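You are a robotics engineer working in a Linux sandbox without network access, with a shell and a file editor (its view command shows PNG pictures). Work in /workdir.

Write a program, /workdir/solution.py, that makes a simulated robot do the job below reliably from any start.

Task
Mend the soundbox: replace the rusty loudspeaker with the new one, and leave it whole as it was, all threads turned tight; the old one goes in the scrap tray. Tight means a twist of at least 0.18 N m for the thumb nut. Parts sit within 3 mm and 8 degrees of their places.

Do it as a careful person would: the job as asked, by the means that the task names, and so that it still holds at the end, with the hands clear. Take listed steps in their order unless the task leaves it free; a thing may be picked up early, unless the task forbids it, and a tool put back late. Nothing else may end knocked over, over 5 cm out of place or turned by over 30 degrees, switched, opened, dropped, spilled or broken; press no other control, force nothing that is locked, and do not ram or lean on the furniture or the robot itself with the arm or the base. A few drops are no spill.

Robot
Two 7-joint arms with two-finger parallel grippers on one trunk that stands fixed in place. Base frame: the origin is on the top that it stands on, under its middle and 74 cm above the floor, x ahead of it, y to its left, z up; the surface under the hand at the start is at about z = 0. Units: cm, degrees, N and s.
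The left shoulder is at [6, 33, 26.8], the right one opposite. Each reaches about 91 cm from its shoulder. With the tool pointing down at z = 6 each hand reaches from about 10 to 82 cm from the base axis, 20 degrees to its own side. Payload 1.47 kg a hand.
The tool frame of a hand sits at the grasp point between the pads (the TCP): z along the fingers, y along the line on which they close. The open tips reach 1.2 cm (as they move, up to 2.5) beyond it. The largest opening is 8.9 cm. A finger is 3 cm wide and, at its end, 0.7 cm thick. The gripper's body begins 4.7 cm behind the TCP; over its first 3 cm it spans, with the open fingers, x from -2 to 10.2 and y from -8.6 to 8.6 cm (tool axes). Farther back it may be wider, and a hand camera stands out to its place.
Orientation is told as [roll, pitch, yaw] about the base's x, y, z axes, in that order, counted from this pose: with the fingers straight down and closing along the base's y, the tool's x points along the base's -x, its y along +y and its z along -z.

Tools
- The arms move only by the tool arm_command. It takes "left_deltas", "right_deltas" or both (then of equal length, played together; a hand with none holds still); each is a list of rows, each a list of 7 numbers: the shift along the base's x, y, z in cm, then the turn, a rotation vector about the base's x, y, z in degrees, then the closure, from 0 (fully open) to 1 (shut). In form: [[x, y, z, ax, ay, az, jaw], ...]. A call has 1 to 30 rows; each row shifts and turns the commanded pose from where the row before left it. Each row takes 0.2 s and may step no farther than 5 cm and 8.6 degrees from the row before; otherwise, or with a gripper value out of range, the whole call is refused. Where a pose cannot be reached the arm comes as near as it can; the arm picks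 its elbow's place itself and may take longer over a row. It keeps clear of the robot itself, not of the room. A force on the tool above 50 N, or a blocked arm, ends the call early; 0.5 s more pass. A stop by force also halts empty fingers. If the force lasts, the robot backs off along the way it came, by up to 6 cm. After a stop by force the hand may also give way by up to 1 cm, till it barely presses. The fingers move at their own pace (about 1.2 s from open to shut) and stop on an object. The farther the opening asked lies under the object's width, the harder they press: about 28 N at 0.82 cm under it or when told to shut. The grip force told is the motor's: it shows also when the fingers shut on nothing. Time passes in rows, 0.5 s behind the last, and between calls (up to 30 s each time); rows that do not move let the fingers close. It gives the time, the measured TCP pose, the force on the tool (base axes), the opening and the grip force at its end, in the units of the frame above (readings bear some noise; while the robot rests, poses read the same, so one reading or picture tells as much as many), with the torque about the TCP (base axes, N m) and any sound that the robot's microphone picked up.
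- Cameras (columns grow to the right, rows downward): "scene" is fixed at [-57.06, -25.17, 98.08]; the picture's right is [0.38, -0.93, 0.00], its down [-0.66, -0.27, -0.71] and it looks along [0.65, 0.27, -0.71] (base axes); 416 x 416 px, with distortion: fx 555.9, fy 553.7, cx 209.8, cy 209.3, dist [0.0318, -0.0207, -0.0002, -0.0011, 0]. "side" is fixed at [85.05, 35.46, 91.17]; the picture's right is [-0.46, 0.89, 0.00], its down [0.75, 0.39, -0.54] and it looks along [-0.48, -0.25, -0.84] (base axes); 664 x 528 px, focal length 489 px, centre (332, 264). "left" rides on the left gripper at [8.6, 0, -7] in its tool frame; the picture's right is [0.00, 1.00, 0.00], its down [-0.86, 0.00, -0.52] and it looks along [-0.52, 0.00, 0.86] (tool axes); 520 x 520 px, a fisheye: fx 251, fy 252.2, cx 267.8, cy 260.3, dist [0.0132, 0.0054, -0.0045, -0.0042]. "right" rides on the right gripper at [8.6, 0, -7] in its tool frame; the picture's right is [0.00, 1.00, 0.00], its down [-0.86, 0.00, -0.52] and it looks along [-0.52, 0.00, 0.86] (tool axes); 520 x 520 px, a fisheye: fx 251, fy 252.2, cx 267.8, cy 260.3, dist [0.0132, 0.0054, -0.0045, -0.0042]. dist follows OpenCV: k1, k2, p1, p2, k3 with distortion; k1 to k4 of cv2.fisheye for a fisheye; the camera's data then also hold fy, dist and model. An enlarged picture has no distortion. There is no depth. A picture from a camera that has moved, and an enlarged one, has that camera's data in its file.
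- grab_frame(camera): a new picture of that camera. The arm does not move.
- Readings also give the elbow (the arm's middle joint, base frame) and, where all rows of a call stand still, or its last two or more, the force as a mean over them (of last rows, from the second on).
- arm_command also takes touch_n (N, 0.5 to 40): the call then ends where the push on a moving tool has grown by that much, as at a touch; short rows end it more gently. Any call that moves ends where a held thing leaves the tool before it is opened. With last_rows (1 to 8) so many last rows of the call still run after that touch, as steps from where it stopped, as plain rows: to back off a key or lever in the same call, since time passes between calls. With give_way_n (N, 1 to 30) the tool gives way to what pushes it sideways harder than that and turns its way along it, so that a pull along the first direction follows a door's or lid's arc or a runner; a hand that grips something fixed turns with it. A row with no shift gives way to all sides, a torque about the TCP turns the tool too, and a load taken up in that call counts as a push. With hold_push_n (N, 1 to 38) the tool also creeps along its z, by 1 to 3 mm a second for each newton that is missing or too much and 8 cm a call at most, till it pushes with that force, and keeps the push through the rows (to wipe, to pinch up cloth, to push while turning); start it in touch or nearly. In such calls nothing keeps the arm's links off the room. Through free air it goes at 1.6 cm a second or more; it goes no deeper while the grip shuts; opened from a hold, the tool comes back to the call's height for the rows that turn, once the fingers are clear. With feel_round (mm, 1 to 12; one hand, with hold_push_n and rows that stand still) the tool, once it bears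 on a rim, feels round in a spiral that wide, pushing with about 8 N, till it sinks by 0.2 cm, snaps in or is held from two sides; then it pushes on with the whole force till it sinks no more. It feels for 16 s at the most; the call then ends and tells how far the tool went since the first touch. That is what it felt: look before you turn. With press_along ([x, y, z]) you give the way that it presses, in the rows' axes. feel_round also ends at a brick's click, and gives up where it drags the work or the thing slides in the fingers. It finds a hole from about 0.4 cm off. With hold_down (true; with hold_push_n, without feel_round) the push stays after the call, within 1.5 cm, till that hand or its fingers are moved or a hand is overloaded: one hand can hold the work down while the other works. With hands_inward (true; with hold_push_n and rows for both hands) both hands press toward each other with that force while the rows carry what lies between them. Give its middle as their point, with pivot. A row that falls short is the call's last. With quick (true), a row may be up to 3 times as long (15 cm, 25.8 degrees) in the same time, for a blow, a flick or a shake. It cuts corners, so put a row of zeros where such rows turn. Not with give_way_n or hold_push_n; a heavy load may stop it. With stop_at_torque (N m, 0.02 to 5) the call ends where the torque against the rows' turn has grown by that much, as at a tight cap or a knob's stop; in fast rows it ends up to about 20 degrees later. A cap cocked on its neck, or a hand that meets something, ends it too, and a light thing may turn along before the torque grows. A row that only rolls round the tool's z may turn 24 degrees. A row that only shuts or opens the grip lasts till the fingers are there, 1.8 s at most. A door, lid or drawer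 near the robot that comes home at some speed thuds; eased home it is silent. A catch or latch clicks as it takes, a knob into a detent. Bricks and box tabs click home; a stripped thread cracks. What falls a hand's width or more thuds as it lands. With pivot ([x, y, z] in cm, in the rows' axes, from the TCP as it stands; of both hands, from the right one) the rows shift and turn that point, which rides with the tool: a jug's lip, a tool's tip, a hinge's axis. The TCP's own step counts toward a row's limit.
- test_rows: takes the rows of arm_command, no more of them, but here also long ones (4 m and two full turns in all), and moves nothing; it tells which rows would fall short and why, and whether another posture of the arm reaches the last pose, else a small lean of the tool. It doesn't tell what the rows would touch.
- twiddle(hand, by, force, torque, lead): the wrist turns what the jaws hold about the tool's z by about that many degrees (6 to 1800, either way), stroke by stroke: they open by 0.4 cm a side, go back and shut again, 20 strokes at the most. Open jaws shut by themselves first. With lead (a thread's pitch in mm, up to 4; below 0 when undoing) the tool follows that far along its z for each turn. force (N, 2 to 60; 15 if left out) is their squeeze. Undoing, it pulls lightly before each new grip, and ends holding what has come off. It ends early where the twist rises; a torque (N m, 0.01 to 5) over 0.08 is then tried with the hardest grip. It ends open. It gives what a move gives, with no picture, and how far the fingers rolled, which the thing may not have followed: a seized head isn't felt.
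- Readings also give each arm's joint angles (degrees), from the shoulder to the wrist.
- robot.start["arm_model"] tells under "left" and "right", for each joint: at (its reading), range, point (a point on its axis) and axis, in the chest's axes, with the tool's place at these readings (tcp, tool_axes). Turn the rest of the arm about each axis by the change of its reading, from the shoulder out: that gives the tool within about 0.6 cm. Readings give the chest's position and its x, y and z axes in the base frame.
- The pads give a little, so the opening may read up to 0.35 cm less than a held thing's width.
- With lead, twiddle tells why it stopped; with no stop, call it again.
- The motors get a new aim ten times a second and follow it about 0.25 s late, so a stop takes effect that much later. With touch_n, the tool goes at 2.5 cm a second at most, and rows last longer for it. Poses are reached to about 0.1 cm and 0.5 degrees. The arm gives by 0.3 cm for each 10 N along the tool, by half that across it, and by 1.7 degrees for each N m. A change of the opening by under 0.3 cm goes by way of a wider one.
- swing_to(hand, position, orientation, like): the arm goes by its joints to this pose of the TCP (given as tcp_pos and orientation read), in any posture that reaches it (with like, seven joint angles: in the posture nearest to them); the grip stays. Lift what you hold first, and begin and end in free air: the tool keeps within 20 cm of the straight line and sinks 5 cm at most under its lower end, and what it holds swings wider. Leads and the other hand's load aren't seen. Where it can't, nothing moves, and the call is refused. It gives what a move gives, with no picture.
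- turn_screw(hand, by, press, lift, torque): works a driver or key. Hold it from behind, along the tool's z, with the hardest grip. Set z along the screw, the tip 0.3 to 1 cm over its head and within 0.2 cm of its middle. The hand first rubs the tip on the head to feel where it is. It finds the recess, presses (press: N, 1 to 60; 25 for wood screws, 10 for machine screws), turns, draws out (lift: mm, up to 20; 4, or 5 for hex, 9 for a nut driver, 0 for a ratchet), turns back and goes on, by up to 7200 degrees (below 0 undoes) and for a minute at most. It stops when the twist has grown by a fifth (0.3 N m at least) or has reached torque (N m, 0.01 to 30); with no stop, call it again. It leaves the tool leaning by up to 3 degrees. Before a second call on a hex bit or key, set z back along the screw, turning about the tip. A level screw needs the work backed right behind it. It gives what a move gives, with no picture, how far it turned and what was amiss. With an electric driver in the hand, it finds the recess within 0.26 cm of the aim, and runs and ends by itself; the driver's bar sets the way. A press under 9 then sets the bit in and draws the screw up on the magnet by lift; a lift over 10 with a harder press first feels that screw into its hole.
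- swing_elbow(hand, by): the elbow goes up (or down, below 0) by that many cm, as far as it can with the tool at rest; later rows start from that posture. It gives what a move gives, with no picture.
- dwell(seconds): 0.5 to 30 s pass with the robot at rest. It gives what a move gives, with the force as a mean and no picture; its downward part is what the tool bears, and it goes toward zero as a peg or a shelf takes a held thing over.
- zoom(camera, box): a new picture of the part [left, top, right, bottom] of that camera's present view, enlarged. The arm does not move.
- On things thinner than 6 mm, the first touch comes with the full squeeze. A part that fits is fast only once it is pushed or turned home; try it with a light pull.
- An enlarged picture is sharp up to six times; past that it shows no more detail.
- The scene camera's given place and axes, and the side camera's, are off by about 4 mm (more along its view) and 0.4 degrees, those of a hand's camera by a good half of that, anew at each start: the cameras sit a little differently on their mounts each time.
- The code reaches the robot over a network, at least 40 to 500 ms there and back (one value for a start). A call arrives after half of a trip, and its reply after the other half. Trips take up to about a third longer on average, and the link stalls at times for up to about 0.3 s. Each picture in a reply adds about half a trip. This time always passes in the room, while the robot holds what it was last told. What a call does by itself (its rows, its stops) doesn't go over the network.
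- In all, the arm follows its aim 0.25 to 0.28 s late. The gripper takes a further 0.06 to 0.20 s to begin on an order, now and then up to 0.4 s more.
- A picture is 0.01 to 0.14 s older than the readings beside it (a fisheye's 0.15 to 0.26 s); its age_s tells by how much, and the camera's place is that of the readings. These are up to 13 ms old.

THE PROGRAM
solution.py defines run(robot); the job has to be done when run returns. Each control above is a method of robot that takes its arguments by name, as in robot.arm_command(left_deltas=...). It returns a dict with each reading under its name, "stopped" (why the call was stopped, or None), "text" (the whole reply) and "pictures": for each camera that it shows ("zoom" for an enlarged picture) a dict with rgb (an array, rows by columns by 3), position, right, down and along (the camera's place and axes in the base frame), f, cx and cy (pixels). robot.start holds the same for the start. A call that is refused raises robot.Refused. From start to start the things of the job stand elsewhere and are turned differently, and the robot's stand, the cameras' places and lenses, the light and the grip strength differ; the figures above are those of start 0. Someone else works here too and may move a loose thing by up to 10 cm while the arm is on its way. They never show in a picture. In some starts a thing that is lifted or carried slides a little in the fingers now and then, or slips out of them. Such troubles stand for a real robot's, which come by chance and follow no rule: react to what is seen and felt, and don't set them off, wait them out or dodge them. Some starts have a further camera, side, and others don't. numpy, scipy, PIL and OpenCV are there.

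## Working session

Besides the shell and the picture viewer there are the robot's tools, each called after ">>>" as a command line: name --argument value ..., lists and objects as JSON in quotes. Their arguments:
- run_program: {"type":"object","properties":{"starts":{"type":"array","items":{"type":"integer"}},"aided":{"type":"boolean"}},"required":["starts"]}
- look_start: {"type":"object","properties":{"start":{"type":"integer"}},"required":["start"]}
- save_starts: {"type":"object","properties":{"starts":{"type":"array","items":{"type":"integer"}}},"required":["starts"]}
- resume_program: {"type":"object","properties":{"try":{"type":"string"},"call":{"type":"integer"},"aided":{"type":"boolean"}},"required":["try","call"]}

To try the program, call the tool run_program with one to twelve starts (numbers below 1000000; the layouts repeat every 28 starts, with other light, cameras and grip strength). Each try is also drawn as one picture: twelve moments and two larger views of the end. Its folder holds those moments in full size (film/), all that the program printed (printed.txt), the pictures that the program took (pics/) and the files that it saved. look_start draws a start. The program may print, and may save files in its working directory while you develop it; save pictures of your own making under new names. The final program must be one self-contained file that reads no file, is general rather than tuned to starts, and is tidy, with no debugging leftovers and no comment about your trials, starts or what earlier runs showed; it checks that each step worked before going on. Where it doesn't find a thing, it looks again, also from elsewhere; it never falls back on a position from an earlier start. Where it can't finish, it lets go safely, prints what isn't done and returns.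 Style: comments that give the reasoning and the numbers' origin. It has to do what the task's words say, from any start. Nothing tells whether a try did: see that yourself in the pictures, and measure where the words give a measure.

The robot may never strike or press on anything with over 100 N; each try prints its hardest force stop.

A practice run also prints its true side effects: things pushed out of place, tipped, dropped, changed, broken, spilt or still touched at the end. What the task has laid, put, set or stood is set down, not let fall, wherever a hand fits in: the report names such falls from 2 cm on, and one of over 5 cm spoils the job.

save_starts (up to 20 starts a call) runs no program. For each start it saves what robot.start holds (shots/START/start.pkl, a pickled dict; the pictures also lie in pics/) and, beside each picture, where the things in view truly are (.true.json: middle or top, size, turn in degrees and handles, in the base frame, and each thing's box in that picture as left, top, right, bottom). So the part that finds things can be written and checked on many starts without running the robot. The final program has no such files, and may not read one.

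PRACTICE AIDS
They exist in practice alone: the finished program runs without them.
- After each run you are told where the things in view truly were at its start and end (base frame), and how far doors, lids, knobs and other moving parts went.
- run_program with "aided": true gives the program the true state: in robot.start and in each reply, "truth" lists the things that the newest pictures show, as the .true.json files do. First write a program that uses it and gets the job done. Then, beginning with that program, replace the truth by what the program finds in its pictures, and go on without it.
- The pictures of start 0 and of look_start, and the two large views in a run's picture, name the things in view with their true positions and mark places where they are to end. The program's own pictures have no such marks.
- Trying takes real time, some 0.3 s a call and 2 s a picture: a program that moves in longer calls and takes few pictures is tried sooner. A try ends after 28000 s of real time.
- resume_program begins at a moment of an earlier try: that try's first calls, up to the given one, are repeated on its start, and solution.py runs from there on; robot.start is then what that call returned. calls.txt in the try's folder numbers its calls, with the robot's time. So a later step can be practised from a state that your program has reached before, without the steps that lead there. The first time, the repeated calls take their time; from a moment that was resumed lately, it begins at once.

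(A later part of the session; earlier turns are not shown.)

```bash
cd /workdir; ls; wc -l src/*.py; ls runs | tail -20
```

```text
alltruth.py
build.py
cal1.py
cal2.py
col1.py
dev.py
ed.py
explib.py
fd2.py
fd3.py
fitdims.py
fits.py
ls_truth.py
mont.py
ortho.py
pics
replay.py
run_begin.py
runs
rv.py
shots
solution.py
src
start0
t_search.py
tile.py
v
  152 src/a_geo.py
  164 src/b_view.py
  151 src/c_things.py
  196 src/d_arm.py
  291 src/e_job.py
  349 src/f_work.py
   32 src/z_dbg.py
 1335 total
012_start12
012_start14
012_start16
012_start18
012_start20
012_start3
012_start5
012_start8
013_start0
013_start12
013_start9
014_start0
014_start10
014_start12
014_start17
014_start20
014_start5
015_start0
015_start12
015_start5
```

```bash
cd /workdir; cat src/a_geo.py src/b_view.py
```

```text
import math
from itertools import product

import cv2
import numpy as np
from scipy import ndimage
from scipy.optimize import least_squares
from scipy.spatial import ConvexHull
from scipy.spatial.transform import Rotation

# ---------------------------------------------------------------------------------------------------------------------
# Poses: 4 x 4 matrices, lengths in cm, angles in degrees
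# ---------------------------------------------------------------------------------------------------------------------


def pose(xyz=(0, 0, 0), yaw=0.0):
    """A level pose."""
    return nudge([*xyz, 0, 0, yaw])


def nudge(six):
    """The pose made of a shift and a rotation vector."""
    T = np.eye(4)
    T[:3, :3] = cv2.Rodrigues(np.radians(np.asarray(six[3:], float)))[0]
    T[:3, 3] = six[:3]
    return T


def six_of(T):
    return np.r_[T[:3, 3], Rotation.from_matrix(T[:3, :3]).as_rotvec(degrees=True)]


def apply(T, points):
    return np.asarray(points, float) @ T[:3, :3].T + T[:3, 3]


def yaw_of(T):
    return math.degrees(math.atan2(T[1, 0], T[0, 0]))


def tilt_of(T):
    return math.degrees(math.acos(min(1.0, T[2, 2])))


def wrap(angle, period=360):
    return (angle + period / 2) % period - period / 2


def heading(angle):
    return np.array([math.cos(math.radians(angle)), math.sin(math.radians(angle))])


inv = np.linalg.inv
norm = np.linalg.norm

# A hand's pose is kept as the robot tells it: level at yaw 0 when the fingers point down and close along y. In these
# axes z runs back from the fingers to the wrist, and the camera is on the -x side (the data sheet's mount, turned).
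CAMERA_MOUNT = np.array([[0, 0.8558, 0.5173, -8.6], [1, 0, 0, 0], [0, 0.5173, -0.8558, 7.0], [0, 0, 0, 1]])

# ---------------------------------------------------------------------------------------------------------------------
# Shapes: convex prisms that hide what lies behind them, and the edges by which they are recognised
# ---------------------------------------------------------------------------------------------------------------------

# Steps in (red, green, blue) across an edge.
ANY, LIGHTER, DARKER, REDDER = (0, 0, 0), (1, 1, 1), (-1, -1, -1), (1, -1, 0)


def rectangle(length, width, x=0.0, y=0.0):
    return np.array([[1, -1], [1, 1], [-1, 1], [-1, -1]]) * [length / 2, width / 2] + [x, y]


def oval(length, width=None, x=0.0, corners=24):
    angles = (np.arange(corners) + 0.5) * 2 * np.pi / corners
    return np.c_[np.cos(angles) * length / 2 + x, np.sin(angles) * (width or length) / 2]


def outward(outline):
    """The outward normals of an anticlockwise outline's sides."""
    sides = np.roll(outline, -1, 0) - outline
    return np.c_[sides[:, 1], -sides[:, 0], np.zeros(len(sides))] / norm(sides, axis=1)[:, None]


class Shape:
    """A thing's solids and edges, in its own axes: x along its length, z up, the origin under its middle."""

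    def __init__(self):
        self.solids = []
        self.edges = np.zeros((0, 16))

    def solid(self, outline, low, high, top=1.0, sides=0.0, foot=0.0, shades=(ANY, ANY, ANY)):
        """Adds a prism; top, sides and foot weigh its edges, of which the lower ones count only at its image's border.

        shades are those of its top against the background, of its top against a side, and of a side at its foot.
        """
        normals, up = outward(outline), np.array([0, 0, 1])
        planes = np.c_[normals, -(normals[:, :2] * outline).sum(1)]
        self.solids.append(np.r_[planes, [[0, 0, 1, -high], [0, 0, -1, low]]])
        for i, (corner, after) in enumerate(zip(outline, np.roll(outline, -1, 0))):
            self.edge([*corner, high], [*after, high], top, up, normals[i], shades[0])
            self.edge([*corner, high], [*after, high], top / 2, up, -normals[i], shades[1])
            self.edge([*corner, low], [*after, low], foot, normals[i], -up, shades[2])
            self.edge([*corner, low], [*corner, high], sides, normals[i], normals[i - 1])
        return self

    def mark(self, outline, z, weight=1.0, shade=ANY):
        """Adds an anticlockwise outline on a face; shade says how its inside differs from what is around it."""
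        for corner, after in zip(outline, np.roll(outline, -1, 0)):
            self.edge([*corner, z], [*after, z], weight, [0, 0, 1], [0, 0, 0], shade)
        return self

    def edge(self, start, end, weight, face, other_face, shade=ANY):
        """Adds an edge, which shows when just one of the two faces is turned to the eye."""
        if weight:
            self.edges = np.r_[self.edges, [[*start, *end, *face, *other_face, weight, *shade]]]

    def hides(self, eye, points):
        """Which of the points (own axes) lie behind a solid, seen from the eye."""
        hidden = np.zeros(len(points), bool)
        for planes in self.solids:
            at_eye = planes[:, :3] @ eye + planes[:, 3] + 0.01
            at_point = points @ planes[:, :3].T + planes[:, 3] + 0.01
            crossing = at_eye / (at_eye - at_point + 1e-12)
            enter = np.where(at_eye > 0, np.where(at_point < 0, crossing, 2), 0).max(1)
            leave = np.where((at_eye <= 0) & (at_point > 0), crossing, 1).min(1)
            hidden |= enter < leave
        return hidden

    def samples(self, eye, spacing):
        """Points along the edges that face the eye, with their directions, weights and shades."""
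        start, end = self.edges[:, :3], self.edges[:, 3:6]
        facing = [((eye - start) * self.edges[:, k:k + 3]).sum(1) > 0 for k in (6, 9)]
        length = norm(end - start, axis=1)
        count = np.where(facing[0] != facing[1], np.maximum(np.round(length / spacing), 1), 0).astype(int)
        which = np.repeat(np.arange(len(count)), count)
        share = (np.arange(len(which)) - np.repeat(np.cumsum(count) - count, count) + 0.5) / count[which]
        along = (end - start)[which]
        weight = self.edges[which, 12] * np.minimum(length / np.maximum(count, 1) / spacing, 1)[which]
        return start[which] + share[:, None] * along, along / length[which, None], weight, self.edges[which, 13:]


def finger_reach(gap):
    """How far the tips stand beyond the TCP at an opening (measured on the table)."""
    return float(np.interp(gap, [2.7, 3.6, 4.4, 6.2, 8.85], [2.5, 2.47, 2.37, 2.07, 1.24]))


def hand_shape(gap):
    """What the gripper hides from its own camera, a little oversize."""
    shape, tip = Shape(), -finger_reach(gap)
    for side, (width, thick, low) in product((1, -1), ((3.3, 1.0, -0.15), (3.0, 1.7, 1.6), (3.8, 4.5, 3.6))):
        shape.solid(rectangle(width, thick, 0, side * (gap / 2 - 0.08 + thick / 2)), tip + low, 8, top=0)
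    return shape.solid(rectangle(8, 18, -0.4), 4.3, 9, top=0)

# ---------------------------------------------------------------------------------------------------------------------
# Pictures, and fitting shapes to them
# ---------------------------------------------------------------------------------------------------------------------

# Ranges of log(red / green), log(blue / green) and log(green), each counted from the table's in the same camera, which
# takes out that camera's cast and brightness.
COLOURS = {
    "table": (-0.06, 0.04, -0.055, 0.045, -0.9, 0.8),
    "brown": (0.17, 0.45, -0.19, 0.06, -1.5, -0.1),
    "black": (-0.05, 0.2, -0.2, 0.25, -4, -0.35),
    "steel": (0.03, 0.13, 0.02, 0.16, -0.5, 1.2),
    "brass": (-0.05, 0.55, -4, -0.33, -1.6, 1.2),
    "glare": (-0.05, 0.25, -0.4, 0.16, 0.4, 2),
    "rust": (0.42, 1.3, -0.8, -0.12, -2.2, 0.2),
    "red": (0.55, 2.5, -0.2, 0.25, -2.2, 0.4),
    "tan": (0.14, 0.34, -0.36, -0.12, -0.6, 0.6),
}


class View:
    """A picture with its camera. screens are the (shape, pose) pairs known to stand in it, such as the own fingers."""

    def __init__(self, picture, table_colour=None):
        self.rgb = np.asarray(picture["rgb"], np.float32)
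        self.camera = np.eye(4)
        self.camera[:3] = np.array([picture[k] for k in ("right", "down", "along", "position")]).T
        self.camera[:3, :3] = Rotation.from_matrix(self.camera[:3, :3]).as_matrix()
        self.focal = np.array([picture["f"], picture.get("fy", picture["f"])])
        self.centre = np.array([picture["cx"], picture["cy"]]) - 0.5
        self.fisheye = picture.get("model") == "fisheye"
        self.dist = np.asarray(picture.get("dist", np.zeros(5)), float)
        self.screens = []
        light = np.log(cv2.GaussianBlur(self.rgb, (0, 0), 1) + 6)
        self.tints = np.dstack([light[..., 0] - light[..., 1], light[..., 2] - light[..., 1], light[..., 1]])
        self.table_colour = self.find_table_colour() if table_colour is None else table_colour

    def find_table_colour(self):
        """The table is the greenest of the large surfaces: of the common tints, that with the least red."""
        tints = self.tints[::9, ::9].reshape(-1, 3)
        tints = tints[(tints[:, 2] > np.log(60)) & (tints[:, 2] < np.log(245))]
        alike = (norm(tints[::4, None, :2] - tints[:, :2], axis=2) < 0.025).mean(1)
        common = tints[::4][alike >= min(0.06, alike.max())]
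        colour = common[common[:, 0].argmin()]
        for _ in range(4):
            colour = np.median(tints[norm(tints[:, :2] - colour[:2], axis=1) < 0.03], axis=0)
        return colour

    def shows(self, colours, points):
        """1 at the points where the picture has one of the colours, 0 at those where it hasn't."""
        tints = self.at(self.project(points), self.tints) - self.table_colour
        return np.any([((tints > COLOURS[c][::2]) & (tints < COLOURS[c][1::2])).all(-1) for c in colours.split()], 0)

    @property
    def eye(self):
        return self.camera[:3, 3]

    def project(self, points, camera=None, limit=1.08):
        """The pixels of points in the base frame; far outside the picture beyond the lens's field (limit, radians)."""
        local = apply(inv(self.camera if camera is None else camera), points)
        off_axis = norm(local[..., :2], axis=-1) + 1e-9
        angle = np.arctan2(off_axis, local[..., 2])
        if self.fisheye:
            radius = angle * np.polyval([*self.dist[::-1], 1], angle ** 2)
        else:
            radius = np.tan(np.minimum(angle, 1.1))
            radius = radius * np.polyval([self.dist[4], self.dist[1], self.dist[0], 1], np.minimum(radius, 0.7) ** 2)
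        radius = np.where(angle < limit, radius, 9)
        return local[..., :2] * (radius / off_axis)[..., None] * self.focal + self.centre

    def inside(self, pixels, margin=2):
        return ((pixels >= margin) & (pixels < np.array(self.rgb.shape[1::-1]) - margin)).all(-1)

    def at(self, pixels, image=None):
        """The picture's values (or those of an image of its size) at pixels in an array of any shape."""
        image = self.rgb if image is None else image
        count = pixels.size // 2
        padded = np.zeros((count // 1024 + 1, 1024, 2), np.float32)
        padded.reshape(-1, 2)[:count] = pixels.reshape(-1, 2)
        values = cv2.remap(image, padded, None, cv2.INTER_LINEAR, borderMode=cv2.BORDER_REPLICATE)
        return values.reshape(-1, *image.shape[2:])[:count].reshape(*pixels.shape[:-1], *image.shape[2:])

    def sees(self, points, screens=()):
        seen = self.inside(self.project(points))
        for shape, T in [*self.screens, *screens]:
            seen[seen] = ~shape.hides(apply(inv(T), self.eye), apply(inv(T), points[seen]))
        return seen

    def scale(self, point):
        """Pixels to the cm at a point."""
        return self.focal[0] / norm(point - self.eye)


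class Edges:
    """The points on a shape's edges that a view should show, and where the picture really has an edge near each."""

    def __init__(self, view, shape, T, screens=(), spacing=4.0):
        found = shape.samples(apply(inv(T), view.eye), spacing / view.scale(T[:3, 3]))
        seen = view.sees(apply(T, found[0]), [(shape, T), *screens])
        self.view = view
        self.points, along, self.weight, self.shade = (values[seen] for values in found)
        self.pixels = view.project(apply(T, self.points))
        tangent = view.project(apply(T, self.points + 0.02 * along)) - self.pixels
        self.tangent = tangent / (norm(tangent, axis=1)[:, None] + 1e-9)
        self.normal = self.tangent[:, ::-1] * [-1, 1]

    def match(self, reach):
        """Takes for each point the colour step across its edge, within reach pixels, that is both strong and near."""
        steps = np.arange(-reach - 2, reach + 2.01, 0.5)
        grid = (self.pixels[:, None, None] + steps[:, None, None] * self.normal[:, None, None]
                + np.arange(-2, 3)[:, None] * self.tangent[:, None, None])
        patch = self.view.at(grid)
        profile = patch.mean(2)
        slope = (profile[:, 3:] - profile[:, :-3]) / 1.5
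        offsets = (steps[3:] + steps[:-3]) / 2
        strength = norm(slope, axis=2)
        right_way = (slope * self.shade[:, None]).sum(2) <= -0.08 * strength * self.shade.any(1)[:, None]
        # An edge that runs another way changes the picture along ours as well.
        askew = norm(patch[:, :, 4] - patch[:, :, 0], axis=2) / 4
        askew = (askew[:, 2:-1] + askew[:, 1:-2]) / 2
        left, middle, right = strength[:, :-2], strength[:, 1:-1], strength[:, 2:]
        peak = (middle > left) & (middle >= right) & (middle > 1.5 + 2 * askew[:, 1:-1]) & right_way[:, 1:-1]
        merit = peak * np.sqrt(middle) * np.exp(-(offsets[1:-1] / reach) ** 2)
        rows, best = np.arange(len(merit)), merit.argmax(1)
        left, middle, right = left[rows, best], middle[rows, best], right[rows, best]
        self.offset = offsets[1:-1][best] + 0.25 * (right - left) / (2 * middle - left - right + 1e-6)
        self.matched = merit[rows, best] > 0
        self.trust = self.weight * self.matched * np.minimum(middle / 8, 1)
        self.target = self.pixels + self.offset[:, None] * self.normal
        return self

    def misfit(self, T, camera=None):
        return ((self.view.project(apply(T, self.points), camera) - self.target) * self.normal).sum(1)


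def fit(views, shape, T, freedom, screens=(), reaches=(8, 5, 3, 2, 2), spacing=4):
    """Moves a shape from the pose T till its edges lie on those of the pictures.

    freedom says how far the pose may be off (x, y, z in cm and three turns in degrees, own axes; 0 locks). Returns the
    pose and the share of the edges that the pictures bear out.
    """
    freedom, change = np.asarray(freedom, float), np.zeros(6)
    for reach in reaches:
        seen = [Edges(view, shape, T @ nudge(change * freedom), screens, spacing) for view in views]
        seen = [edges.match(reach) for edges in seen if len(edges.points) >= 10]
        if not seen:
            return T, 0.0

        def misfit(change):
            return np.concatenate([edges.misfit(T @ nudge(change * freedom)) for edges in seen])

        base = misfit(change)
        slopes = np.array([(misfit(change + 0.001 * unit) - base) / 0.001 for unit in np.eye(6)]).T
        # Neighbouring points err alike, so that ten of them count as one measurement good to a pixel.
        trust, step = np.concatenate([edges.trust for edges in seen]) / 10, np.zeros(6)
        for width in (reach, reach / 2, reach / 3, reach / 4):
            weight = trust / (1 + ((base + slopes @ step) / width) ** 2) ** 2
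            step = -np.linalg.solve(slopes.T * weight @ slopes + np.eye(6), slopes.T * weight @ base + change)
        change = change + step
    good = np.concatenate([edges.matched for edges in seen]) & (abs(base + slopes @ step) < 1.2)
    # Both directions count alike, or a long thing that is off along its length would pass on its long sides alone.
    normal, weight = (np.concatenate([getattr(edges, name) for edges in seen]) for name in ("normal", "weight"))
    borne_out, expected = (np.linalg.det(normal.T * w @ normal + k * np.eye(2)) for w, k in ((weight * good, 0.5), (weight, 1)))
    return T @ nudge(change * freedom), math.sqrt(borne_out / expected)
```

```bash
cd /workdir; cat src/c_things.py src/d_arm.py
```

```text
# ---------------------------------------------------------------------------------------------------------------------
# The things of the job. Their sizes were measured in enlarged pictures and between the fingers.
# ---------------------------------------------------------------------------------------------------------------------

STUD_X = 5.9  # the two studs stand this far from the panel's middle
STUD_TOP = 9.0
HOLE = 0.6  # square holes, on studs of 0.4: 1 mm of play each way

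# How far a first guess may be off (x, y, z, then turns about them), for a thing that lies flat and for one that may not.
FLAT = (1, 1, 0.4, 0.4, 0.4, 6)
ON_TABLE = (0.3, 0.3, 0, 0, 0, 1)
LOOSE = (1, 1, 0.8, 8, 6, 6)


class Thing(Shape):
    """A shape with its colours, the way to hold it, and its pose as last seen."""

    def __init__(self, name, size, seat=0.0, width=0.0, grip=0.0, plate=0.0, symmetry=180):
        super().__init__()
        self.name = name
        self.size = np.array(size)
        self.seat = seat  # the height of its underside when it is built in
        self.width = width  # between the pads
        self.grip = grip  # the height of the TCP over its underside
        self.plate = plate  # the height over its underside at which the studs enter it
        self.symmetry = symmetry
        self.spots = []
        self.pose = None

    def paint(self, colours, z, *places):
        """Notes the colours to be seen at some places, and at their mirror images in both axes."""
        mirrored = {(x * i, y * j) for x, y in places for i in (1, -1) for j in (1, -1)}
        self.spots.append((colours, z, np.array(sorted(mirrored), float)))
        return self

    def holes(self, z):
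        for x in (STUD_X, -STUD_X):
            self.mark(rectangle(HOLE, HOLE, x), z, weight=3)
        return self

    def corners(self, T, margin=0.0):
        outline = rectangle(*(self.size[:2] + 2 * margin))
        return apply(T, np.r_[np.c_[outline, np.zeros(4)], np.c_[outline, np.full(4, self.size[2])]])


def make_panel():
    panel = Thing("panel", (23, 13, 2.8))
    panel.solid(rectangle(23, 13), 0, 0.4, top=0.4).solid(rectangle(21, 11), 0.4, 2.8, sides=1, foot=1, shades=(REDDER, LIGHTER, DARKER))
    for x in (STUD_X, -STUD_X):
        panel.solid(oval(0.6, x=x, corners=6), 2.8, STUD_TOP, top=0)
    panel.paint("brown", 2.8, (9.3, 4.3), (5, 4.5), (0, 4.5), (9.3, 0)).paint("brown black rust brass", 2.8, (4, 1))
    return panel.paint("table", 0, (14, 0), (13.5, 6), (8, 9), (0, 9))


def make_speaker(name, colour):
    speaker = Thing(name, (13.4, 5, 3.1), seat=2.8, width=3.6, grip=4.3)
    speaker.solid(rectangle(13.4, 5), 0, 0.3).holes(0.3).mark(oval(9, 4.4), 0.63, 0.3, DARKER)
    speaker.solid(oval(3.6), 1.9, 2.8, top=0).solid(oval(3.22), 2.8, 3.1)
    speaker.paint(colour, 0.9, (5.5, 1.3), (4, 1.9)).paint(colour, 3.7, (0.6, 0.6))
    return speaker.paint("black", 1.5, (3, 0.9)).paint("table tan red brown", 0.5, (8.5, 0), (5.5, 4.2))


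def make_strap():
    strap = Thing("clamp strap", (13.4, 1.8, 1.1), seat=5.9, width=1.78, grip=2.8)
    strap.solid(rectangle(13.4, 1.8), 0, 0.3).holes(0.3).solid(rectangle(3.83, 1.78), 0.3, 1.1, foot=1)
    strap.paint("red", 1.1, (1.3, 0.3)).paint("steel glare", 0.3, (3.3, 0.3), (4.8, 0.3))
    return strap.paint("table brown", 0, (0, 2.6), (4, 2))


def make_cover():
    cover = Thing("rear cover", (14.6, 5.9, 5.85), seat=2.8, width=1.62, grip=7.25, plate=4.2)
    cover.solid(rectangle(14.6, 5.9), 0, 4.48, sides=1, foot=1).holes(4.48)
    cover.solid(rectangle(3.6, 1.62), 4.48, 5.85, top=0)
    for x in (2.5, 3, 3.5, 4):
        cover.mark(rectangle(0.13, 4.4, x), 4.48, 0.3, LIGHTER).mark(rectangle(0.13, 4.4, -x), 4.48, 0.3, LIGHTER)
    cover.paint("black", 4.48, (6.3, 2), (1, 2)).paint("black", 0, (6.3, 2), (0, 2))
    return cover.paint("table brown", 2.2, (10.5, 0), (5, 6.2))


def make_nut():
    nut = Thing("thumb nut", (2.6, 2.6, 1.45), seat=7.3, width=2.6, grip=2.75, symmetry=30)
    nut.solid(oval(2.57, corners=12), 0.5, 1.45, foot=0.5).mark(oval(0.58, corners=12), 1.45)
    return nut.paint("brass glare", 1.45, (0.55, 0.55)).paint("table brown", 0.7, (2.8, 0), (2, 2), (0, 2.8))


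def make_tray():
    tray = Thing("scrap tray", (20, 13, 3))
    tray.solid(rectangle(19, 12), 0, 0.4, top=0)
    for side in (1, -1):
        tray.edge([8.5 * side, -6.5 * side, 3], [-8.5 * side, -6.5 * side, 3], 1, [0, 0, 1], [0, 0, 0])
        tray.edge([10 * side, -5 * side, 3], [10 * side, 5 * side, 3], 1, [0, 0, 1], [0, 0, 0])
    tray.paint("red", 1.5, (8.7, 5.2), (4, 5.2), (0, 5.2), (8.7, 0))
    return tray.paint("table", 1.5, (12, 0), (12, 5), (7, 8.5), (0, 8.5))


def search(view, thing, near, radius, height=0.0, count=4):
    """The level poses within radius of a point at which the picture best shows a thing's colours, with their scores."""
    cell = 0.5 if thing.size[1] < 10 else 1.0
    border = int(16 / cell)
    axis = np.arange(-int(radius / cell) - border, int(radius / cell) + border + 1) * cell
    x, y = np.meshgrid(near[0] + axis, near[1] + axis, indexing="ij")
    layers = []
    for colours, z, places in thing.spots:
        points = np.c_[x.ravel(), y.ravel(), np.full(x.size, z + height)]
        # What is out of sight speaks neither for nor against.
        layer = np.where(view.sees(points), view.shows(colours, points), 0.35).astype(np.float32)
        layers.append((cv2.GaussianBlur(layer.reshape(x.shape), (0, 0), 0.35 / cell), places))
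    yaws, inner = np.arange(0, thing.symmetry, 7.5 if thing.symmetry > 30 else 30), len(axis) - 2 * border
    scores = np.ones((len(yaws), inner, inner), np.float32)
    for score, yaw in zip(scores, yaws):
        for layer, places in layers:
            shifts = np.round(places @ pose(yaw=yaw)[:2, :2].T / cell).astype(int) + border
            score *= 0.15 + 0.85 * sum(layer[i:i + inner, j:j + inner] for i, j in shifts) / len(shifts)
    found = []
    for _ in range(count):
        k, i, j = np.unravel_index(scores.argmax(), scores.shape)
        score = float(scores[k, i, j]) ** (1 / len(layers))
        found.append((score, pose((x[i + border, j + border], y[i + border, j + border], height), yaws[k])))
        around = int(3 / cell)
        scores[:, max(i - around, 0):i + around + 1, max(j - around, 0):j + around + 1] = 0
    return [(score, T) for score, T in found if score > 0.55]


def colour_score(view, thing, T, screens=()):
    """How well the picture shows a thing's colours at a pose, on the scale of search."""
    shares = []
    for colours, z, places in thing.spots:
        points = apply(T, np.c_[places, np.full(len(places), z)])
        shares.append(0.15 + 0.85 * np.where(view.sees(points, screens), view.shows(colours, points), 0.35).mean())
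    return float(np.prod(shares) ** (1 / len(shares)))


def best_fit(view, thing, guesses, freedom, screens=()):
    """Fits a thing from several guesses; returns the best pose and the share of its edges that the picture shows."""
    reach = float(np.clip(0.6 * view.scale(guesses[0][:3, 3]), 5, 16))
    rough = [fit([view], thing, T, freedom, screens, (reach, reach * 0.7, reach * 0.4, 3), 7) for T in guesses]
    rough.sort(key=lambda result: -result[1])
    return max((fit([view], thing, T, freedom, screens, (4, 3, 2)) for T, _ in rough[:2]), key=lambda result: result[1])


def leanings(view, thing, T):
    """A level pose, and the same one propped up at a side or an end, in the same place in the picture."""
    poses, middle = [], T[:3, 3] + [0, 0, 1.2]
    for roll, pitch in product((0, 11, -11, 22, -22), (0, 10, -10)):
        leaning = T @ nudge([0, 0, 0, roll, pitch, 0])
        rise = T[2, 3] - thing.corners(leaning)[:, 2].min()
        ray = view.eye - middle
        leaning[:3, 3] += ray / ray[2] * (rise - 0.6) + [0, 0, 0.6]
        poses.append(leaning)
    return poses

# ---------------------------------------------------------------------------------------------------------------------
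# The table and the arms
# ---------------------------------------------------------------------------------------------------------------------


class Setback(Exception):
    """A step did not work out; it may be tried again after a new look."""


class Table:
    """A map, in cells of 1 cm, of where bare table was seen. The room is tight, so it also stands in for the walls."""

    def __init__(self, free_points):
        x, y = np.meshgrid(np.arange(-30.0, 100), np.arange(-90.0, 90), indexing="ij")
        self.points = np.dstack([x, y, 0 * x])
        self.bare = np.zeros(x.shape, bool)
        self.free_points = np.array(free_points)
        self.bounds = ConvexHull(self.free_points).equations

    def in_sight(self, view, slant):
        steep = norm(self.points[..., :2] - view.eye[:2], axis=2) < view.eye[2] * math.tan(math.radians(slant))
        return steep & view.sees(self.points.reshape(-1, 3)).reshape(steep.shape)

    def add(self, view):
        bare = self.in_sight(view, 65) & view.shows("table", self.points)
        self.bare |= ndimage.binary_opening(ndimage.binary_closing(bare), np.ones((5, 5)))
        # Walls are flat, so none stands between two places that are free.
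        self.bounds = ConvexHull(np.r_[self.points[self.bare][:, :2], self.free_points]).equations

    def room(self, xy):
        """How far a point is from the nearest place where a wall could be."""
        return -(self.bounds[:, :2] @ xy[:2] + self.bounds[:, 2]).max()

    def distances(self, things):
        """For each cell, how far it is from all that isn't known to be bare table."""
        bare = self.bare.copy()
        for thing in things:
            local = apply(inv(thing.pose), self.points)
            bare &= (abs(local[..., :2]) > thing.size[:2] / 2 + 0.5).any(-1)
        return ndimage.distance_transform_edt(bare)


class Arm:
    """One arm. Its hand's turn about the vertical is planned as a roll: 0 with the camera away from the shoulder."""

    def __init__(self, robot, readings, name):
        self.robot, self.readings, self.name = robot, readings, name
        self.side = 1 if name == "left" else -1
        self.shoulder = np.array(robot.start["arm_model"][name]["point"][0][:2])
        self.closure = 0.0
        self.mount, self.focal_share = CAMERA_MOUNT, 1.0

    def call(self, control, **arguments):
        """Calls a control that moves this arm; returns why it stopped, or an empty text."""
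        reply = getattr(self.robot, control)(**arguments)
        self.readings.update(reply)
        log_call(self, control, arguments, reply)  #DBG
        return reply["stopped"] or ""

    @property
    def gap(self):
        return self.readings[self.name + "_finger_gap"]

    @property
    def pose(self):
        T = pose(self.readings[self.name + "_tcp_pos"])
        T[:3, :3] = Rotation.from_euler("xyz", self.readings[self.name + "_orientation"], degrees=True).as_matrix()
        return T

    def polar(self, T):
        """A hand pose's bearing and distance from the shoulder, and its roll."""
        dx, dy = T[:2, 3] - self.shoulder
        bearing = math.degrees(math.atan2(dy, dx))
        return bearing, math.hypot(dx, dy), wrap(yaw_of(T) - bearing + 180)

    def from_polar(self, bearing, distance, z, roll):
        return pose([*(self.shoulder + distance * heading(bearing)), z], roll + bearing - 180)

    @property
    def roll(self):
        """The present roll; the last joint tells which way round it is counted."""
        joint = self.side * self.readings[self.name + "_joint angles"][6]
        return joint + wrap(self.polar(self.pose)[2] - joint)

    def elbow(self, T):
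        """Where the raised elbow is in plan, from the arm model's links (29.8 and 35.1, the wrist 7.6 in and 24.7 up)."""
        bearing, distance, _ = self.polar(T)
        out, up = distance - 7.6, T[2, 3] + 24.7 - 26.8
        span = math.hypot(out, up)
        opening = math.acos(np.clip((29.8 ** 2 + span ** 2 - 35.1 ** 2) / (2 * 29.8 * span), -1, 1))
        return self.shoulder + 29.8 * math.cos(math.atan2(up, out) + opening) * heading(bearing)

    def clearance(self, T, table):
        """The room left to the walls. The hand is about 9.5 in radius, its camera 4, the elbow 12."""
        return min(table.room(T[:, 3]) - 9.5, table.room((T @ CAMERA_MOUNT)[:, 3]) - 4, table.room(self.elbow(T)) - 12)

    def rows(self, goals, step, bulge=0.0):
        """Rows through the goals along straight lines (the first bowed outward by bulge), never past the roll's end."""
        start, roll, poses = self.pose, self.roll, [self.pose]
        for goal in goals:
            goal_roll = self.polar(goal)[2]
            leans = [six_of(T @ pose(yaw=-yaw_of(T)))[3:] for T in (start, goal)]

            def between(share):
                T = pose(start[:3, 3] + share * (goal[:3, 3] - start[:3, 3]))
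                T[:2, 3] += bulge * math.sin(math.pi * share) * heading(self.polar(T)[0])
                turned = pose(yaw=roll + share * (goal_roll - roll) + self.polar(T)[0] - 180)
                return nudge([*T[:3, 3], *(leans[0] + share * (leans[1] - leans[0]))]) @ turned

            shares = np.linspace(0, 1, 25)
            steps = differences([between(share) for share in shares])
            effort = np.maximum(norm(steps[:, :3], axis=1) / step, norm(steps[:, 3:], axis=1) / 7.5) + 1e-6
            effort = np.r_[0, np.cumsum(effort)]
            marks = np.linspace(0, effort[-1], math.ceil(effort[-1]) + 1)[1:]
            poses += [between(share) for share in np.interp(marks, effort, shares)]
            start, roll, bulge = goal, goal_roll, 0.0
        return differences(poses)

    def can(self, goals, bulge=0.0):
        rows = self.rows(goals, 4, bulge)
        batch = math.ceil(len(rows) / 30)
        merged = [[*part[:, :3].sum(0), *total_turn(part[:, 3:]), self.closure]
                  for part in np.split(rows, range(batch, len(rows), batch))]
        reply = self.robot.test_rows(**{self.name + "_deltas": np.array(merged).tolist()})
        log_test(self, goals, reply)  #DBG
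        return "every row is in reach" in reply["text"]

    def play(self, rows, **options):
        """Runs rows. Returns whether the touch asked for ended them; any other stop is a setback."""
        rows = np.c_[rows, np.full(len(rows), self.closure)]
        for first in range(0, len(rows), 30):
            stopped = self.call("arm_command", **{self.name + "_deltas": rows[first:first + 30].tolist()}, **options)
            if "as much as was asked" in stopped:
                return True
            if stopped:
                raise Setback(f"the {self.name} arm was stopped: {stopped}")
        return False

    def move(self, *goals, step=3.0, bulge=0.0, **options):
        # A still row at the end lets the arm come to rest before a picture is taken.
        touched = self.play(np.r_[self.rows(goals, step, bulge), np.zeros((1, 6))], **options)
        if not touched and norm(self.pose[:3, 3] - goals[-1][:3, 3]) > 1.0:
            raise Setback(f"the {self.name} arm fell short of its aim")
        return touched

    def rise(self, z, **options):
        """Goes straight up to a height, if it is lower."""
        by = z - self.pose[2, 3]
        count = math.ceil(by / 2.5)
        return by > 0.3 and self.play([[0, 0, by / count, 0, 0, 0]] * count, **options)

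    def settle(self, goal, within):
        """The joints move in jumps of up to 1 mm at the hand, so small corrections are repeated till one lands well."""
        self.move(goal, step=0.5)
        for _ in range(8):
            error = differences([self.pose, goal])[0]
            if norm(error[:2]) + abs(math.radians(error[5])) * STUD_X / 2 < within:
                return
            self.play([error * 0.7])

    def spread(self, gap):
        """Opens the fingers to a gap; 0 grips with the full force."""
        self.closure = float(np.clip(1 - gap / 8.85, 0, 1))
        self.play(np.zeros((1, 6)))

    def straighten(self, goal):
        """Swings to a pose close by, into the posture with the elbow up over the shoulder."""
        bearing, _, roll = self.polar(goal)
        stopped = self.call("swing_to", hand=self.name, position=goal[:3, 3].tolist(),
                            orientation=[0.0, 0.0, wrap(yaw_of(goal))],
                            like=[-self.side * bearing, -35, 0, 130, 0, 85, self.side * roll])
        if stopped:
            raise Setback(f"the {self.name} arm was stopped: {stopped}")


def differences(poses):
    """The shifts and turns, in the base's axes, from each pose to the next."""
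    poses = np.array(poses)
    turns = Rotation.from_matrix(poses[1:, :3, :3] @ poses[:-1, :3, :3].transpose(0, 2, 1))
    return np.c_[np.diff(poses[:, :3, 3], axis=0), turns.as_rotvec(degrees=True)]


def total_turn(turns):
    total = np.eye(4)
    for turn in turns:
        total = nudge([0, 0, 0, *turn]) @ total
    return six_of(total)[3:]


def raised(T, by):
    return pose((0, 0, by)) @ T


def at_height(T, z):
    return raised(T, z - T[2, 3])
```

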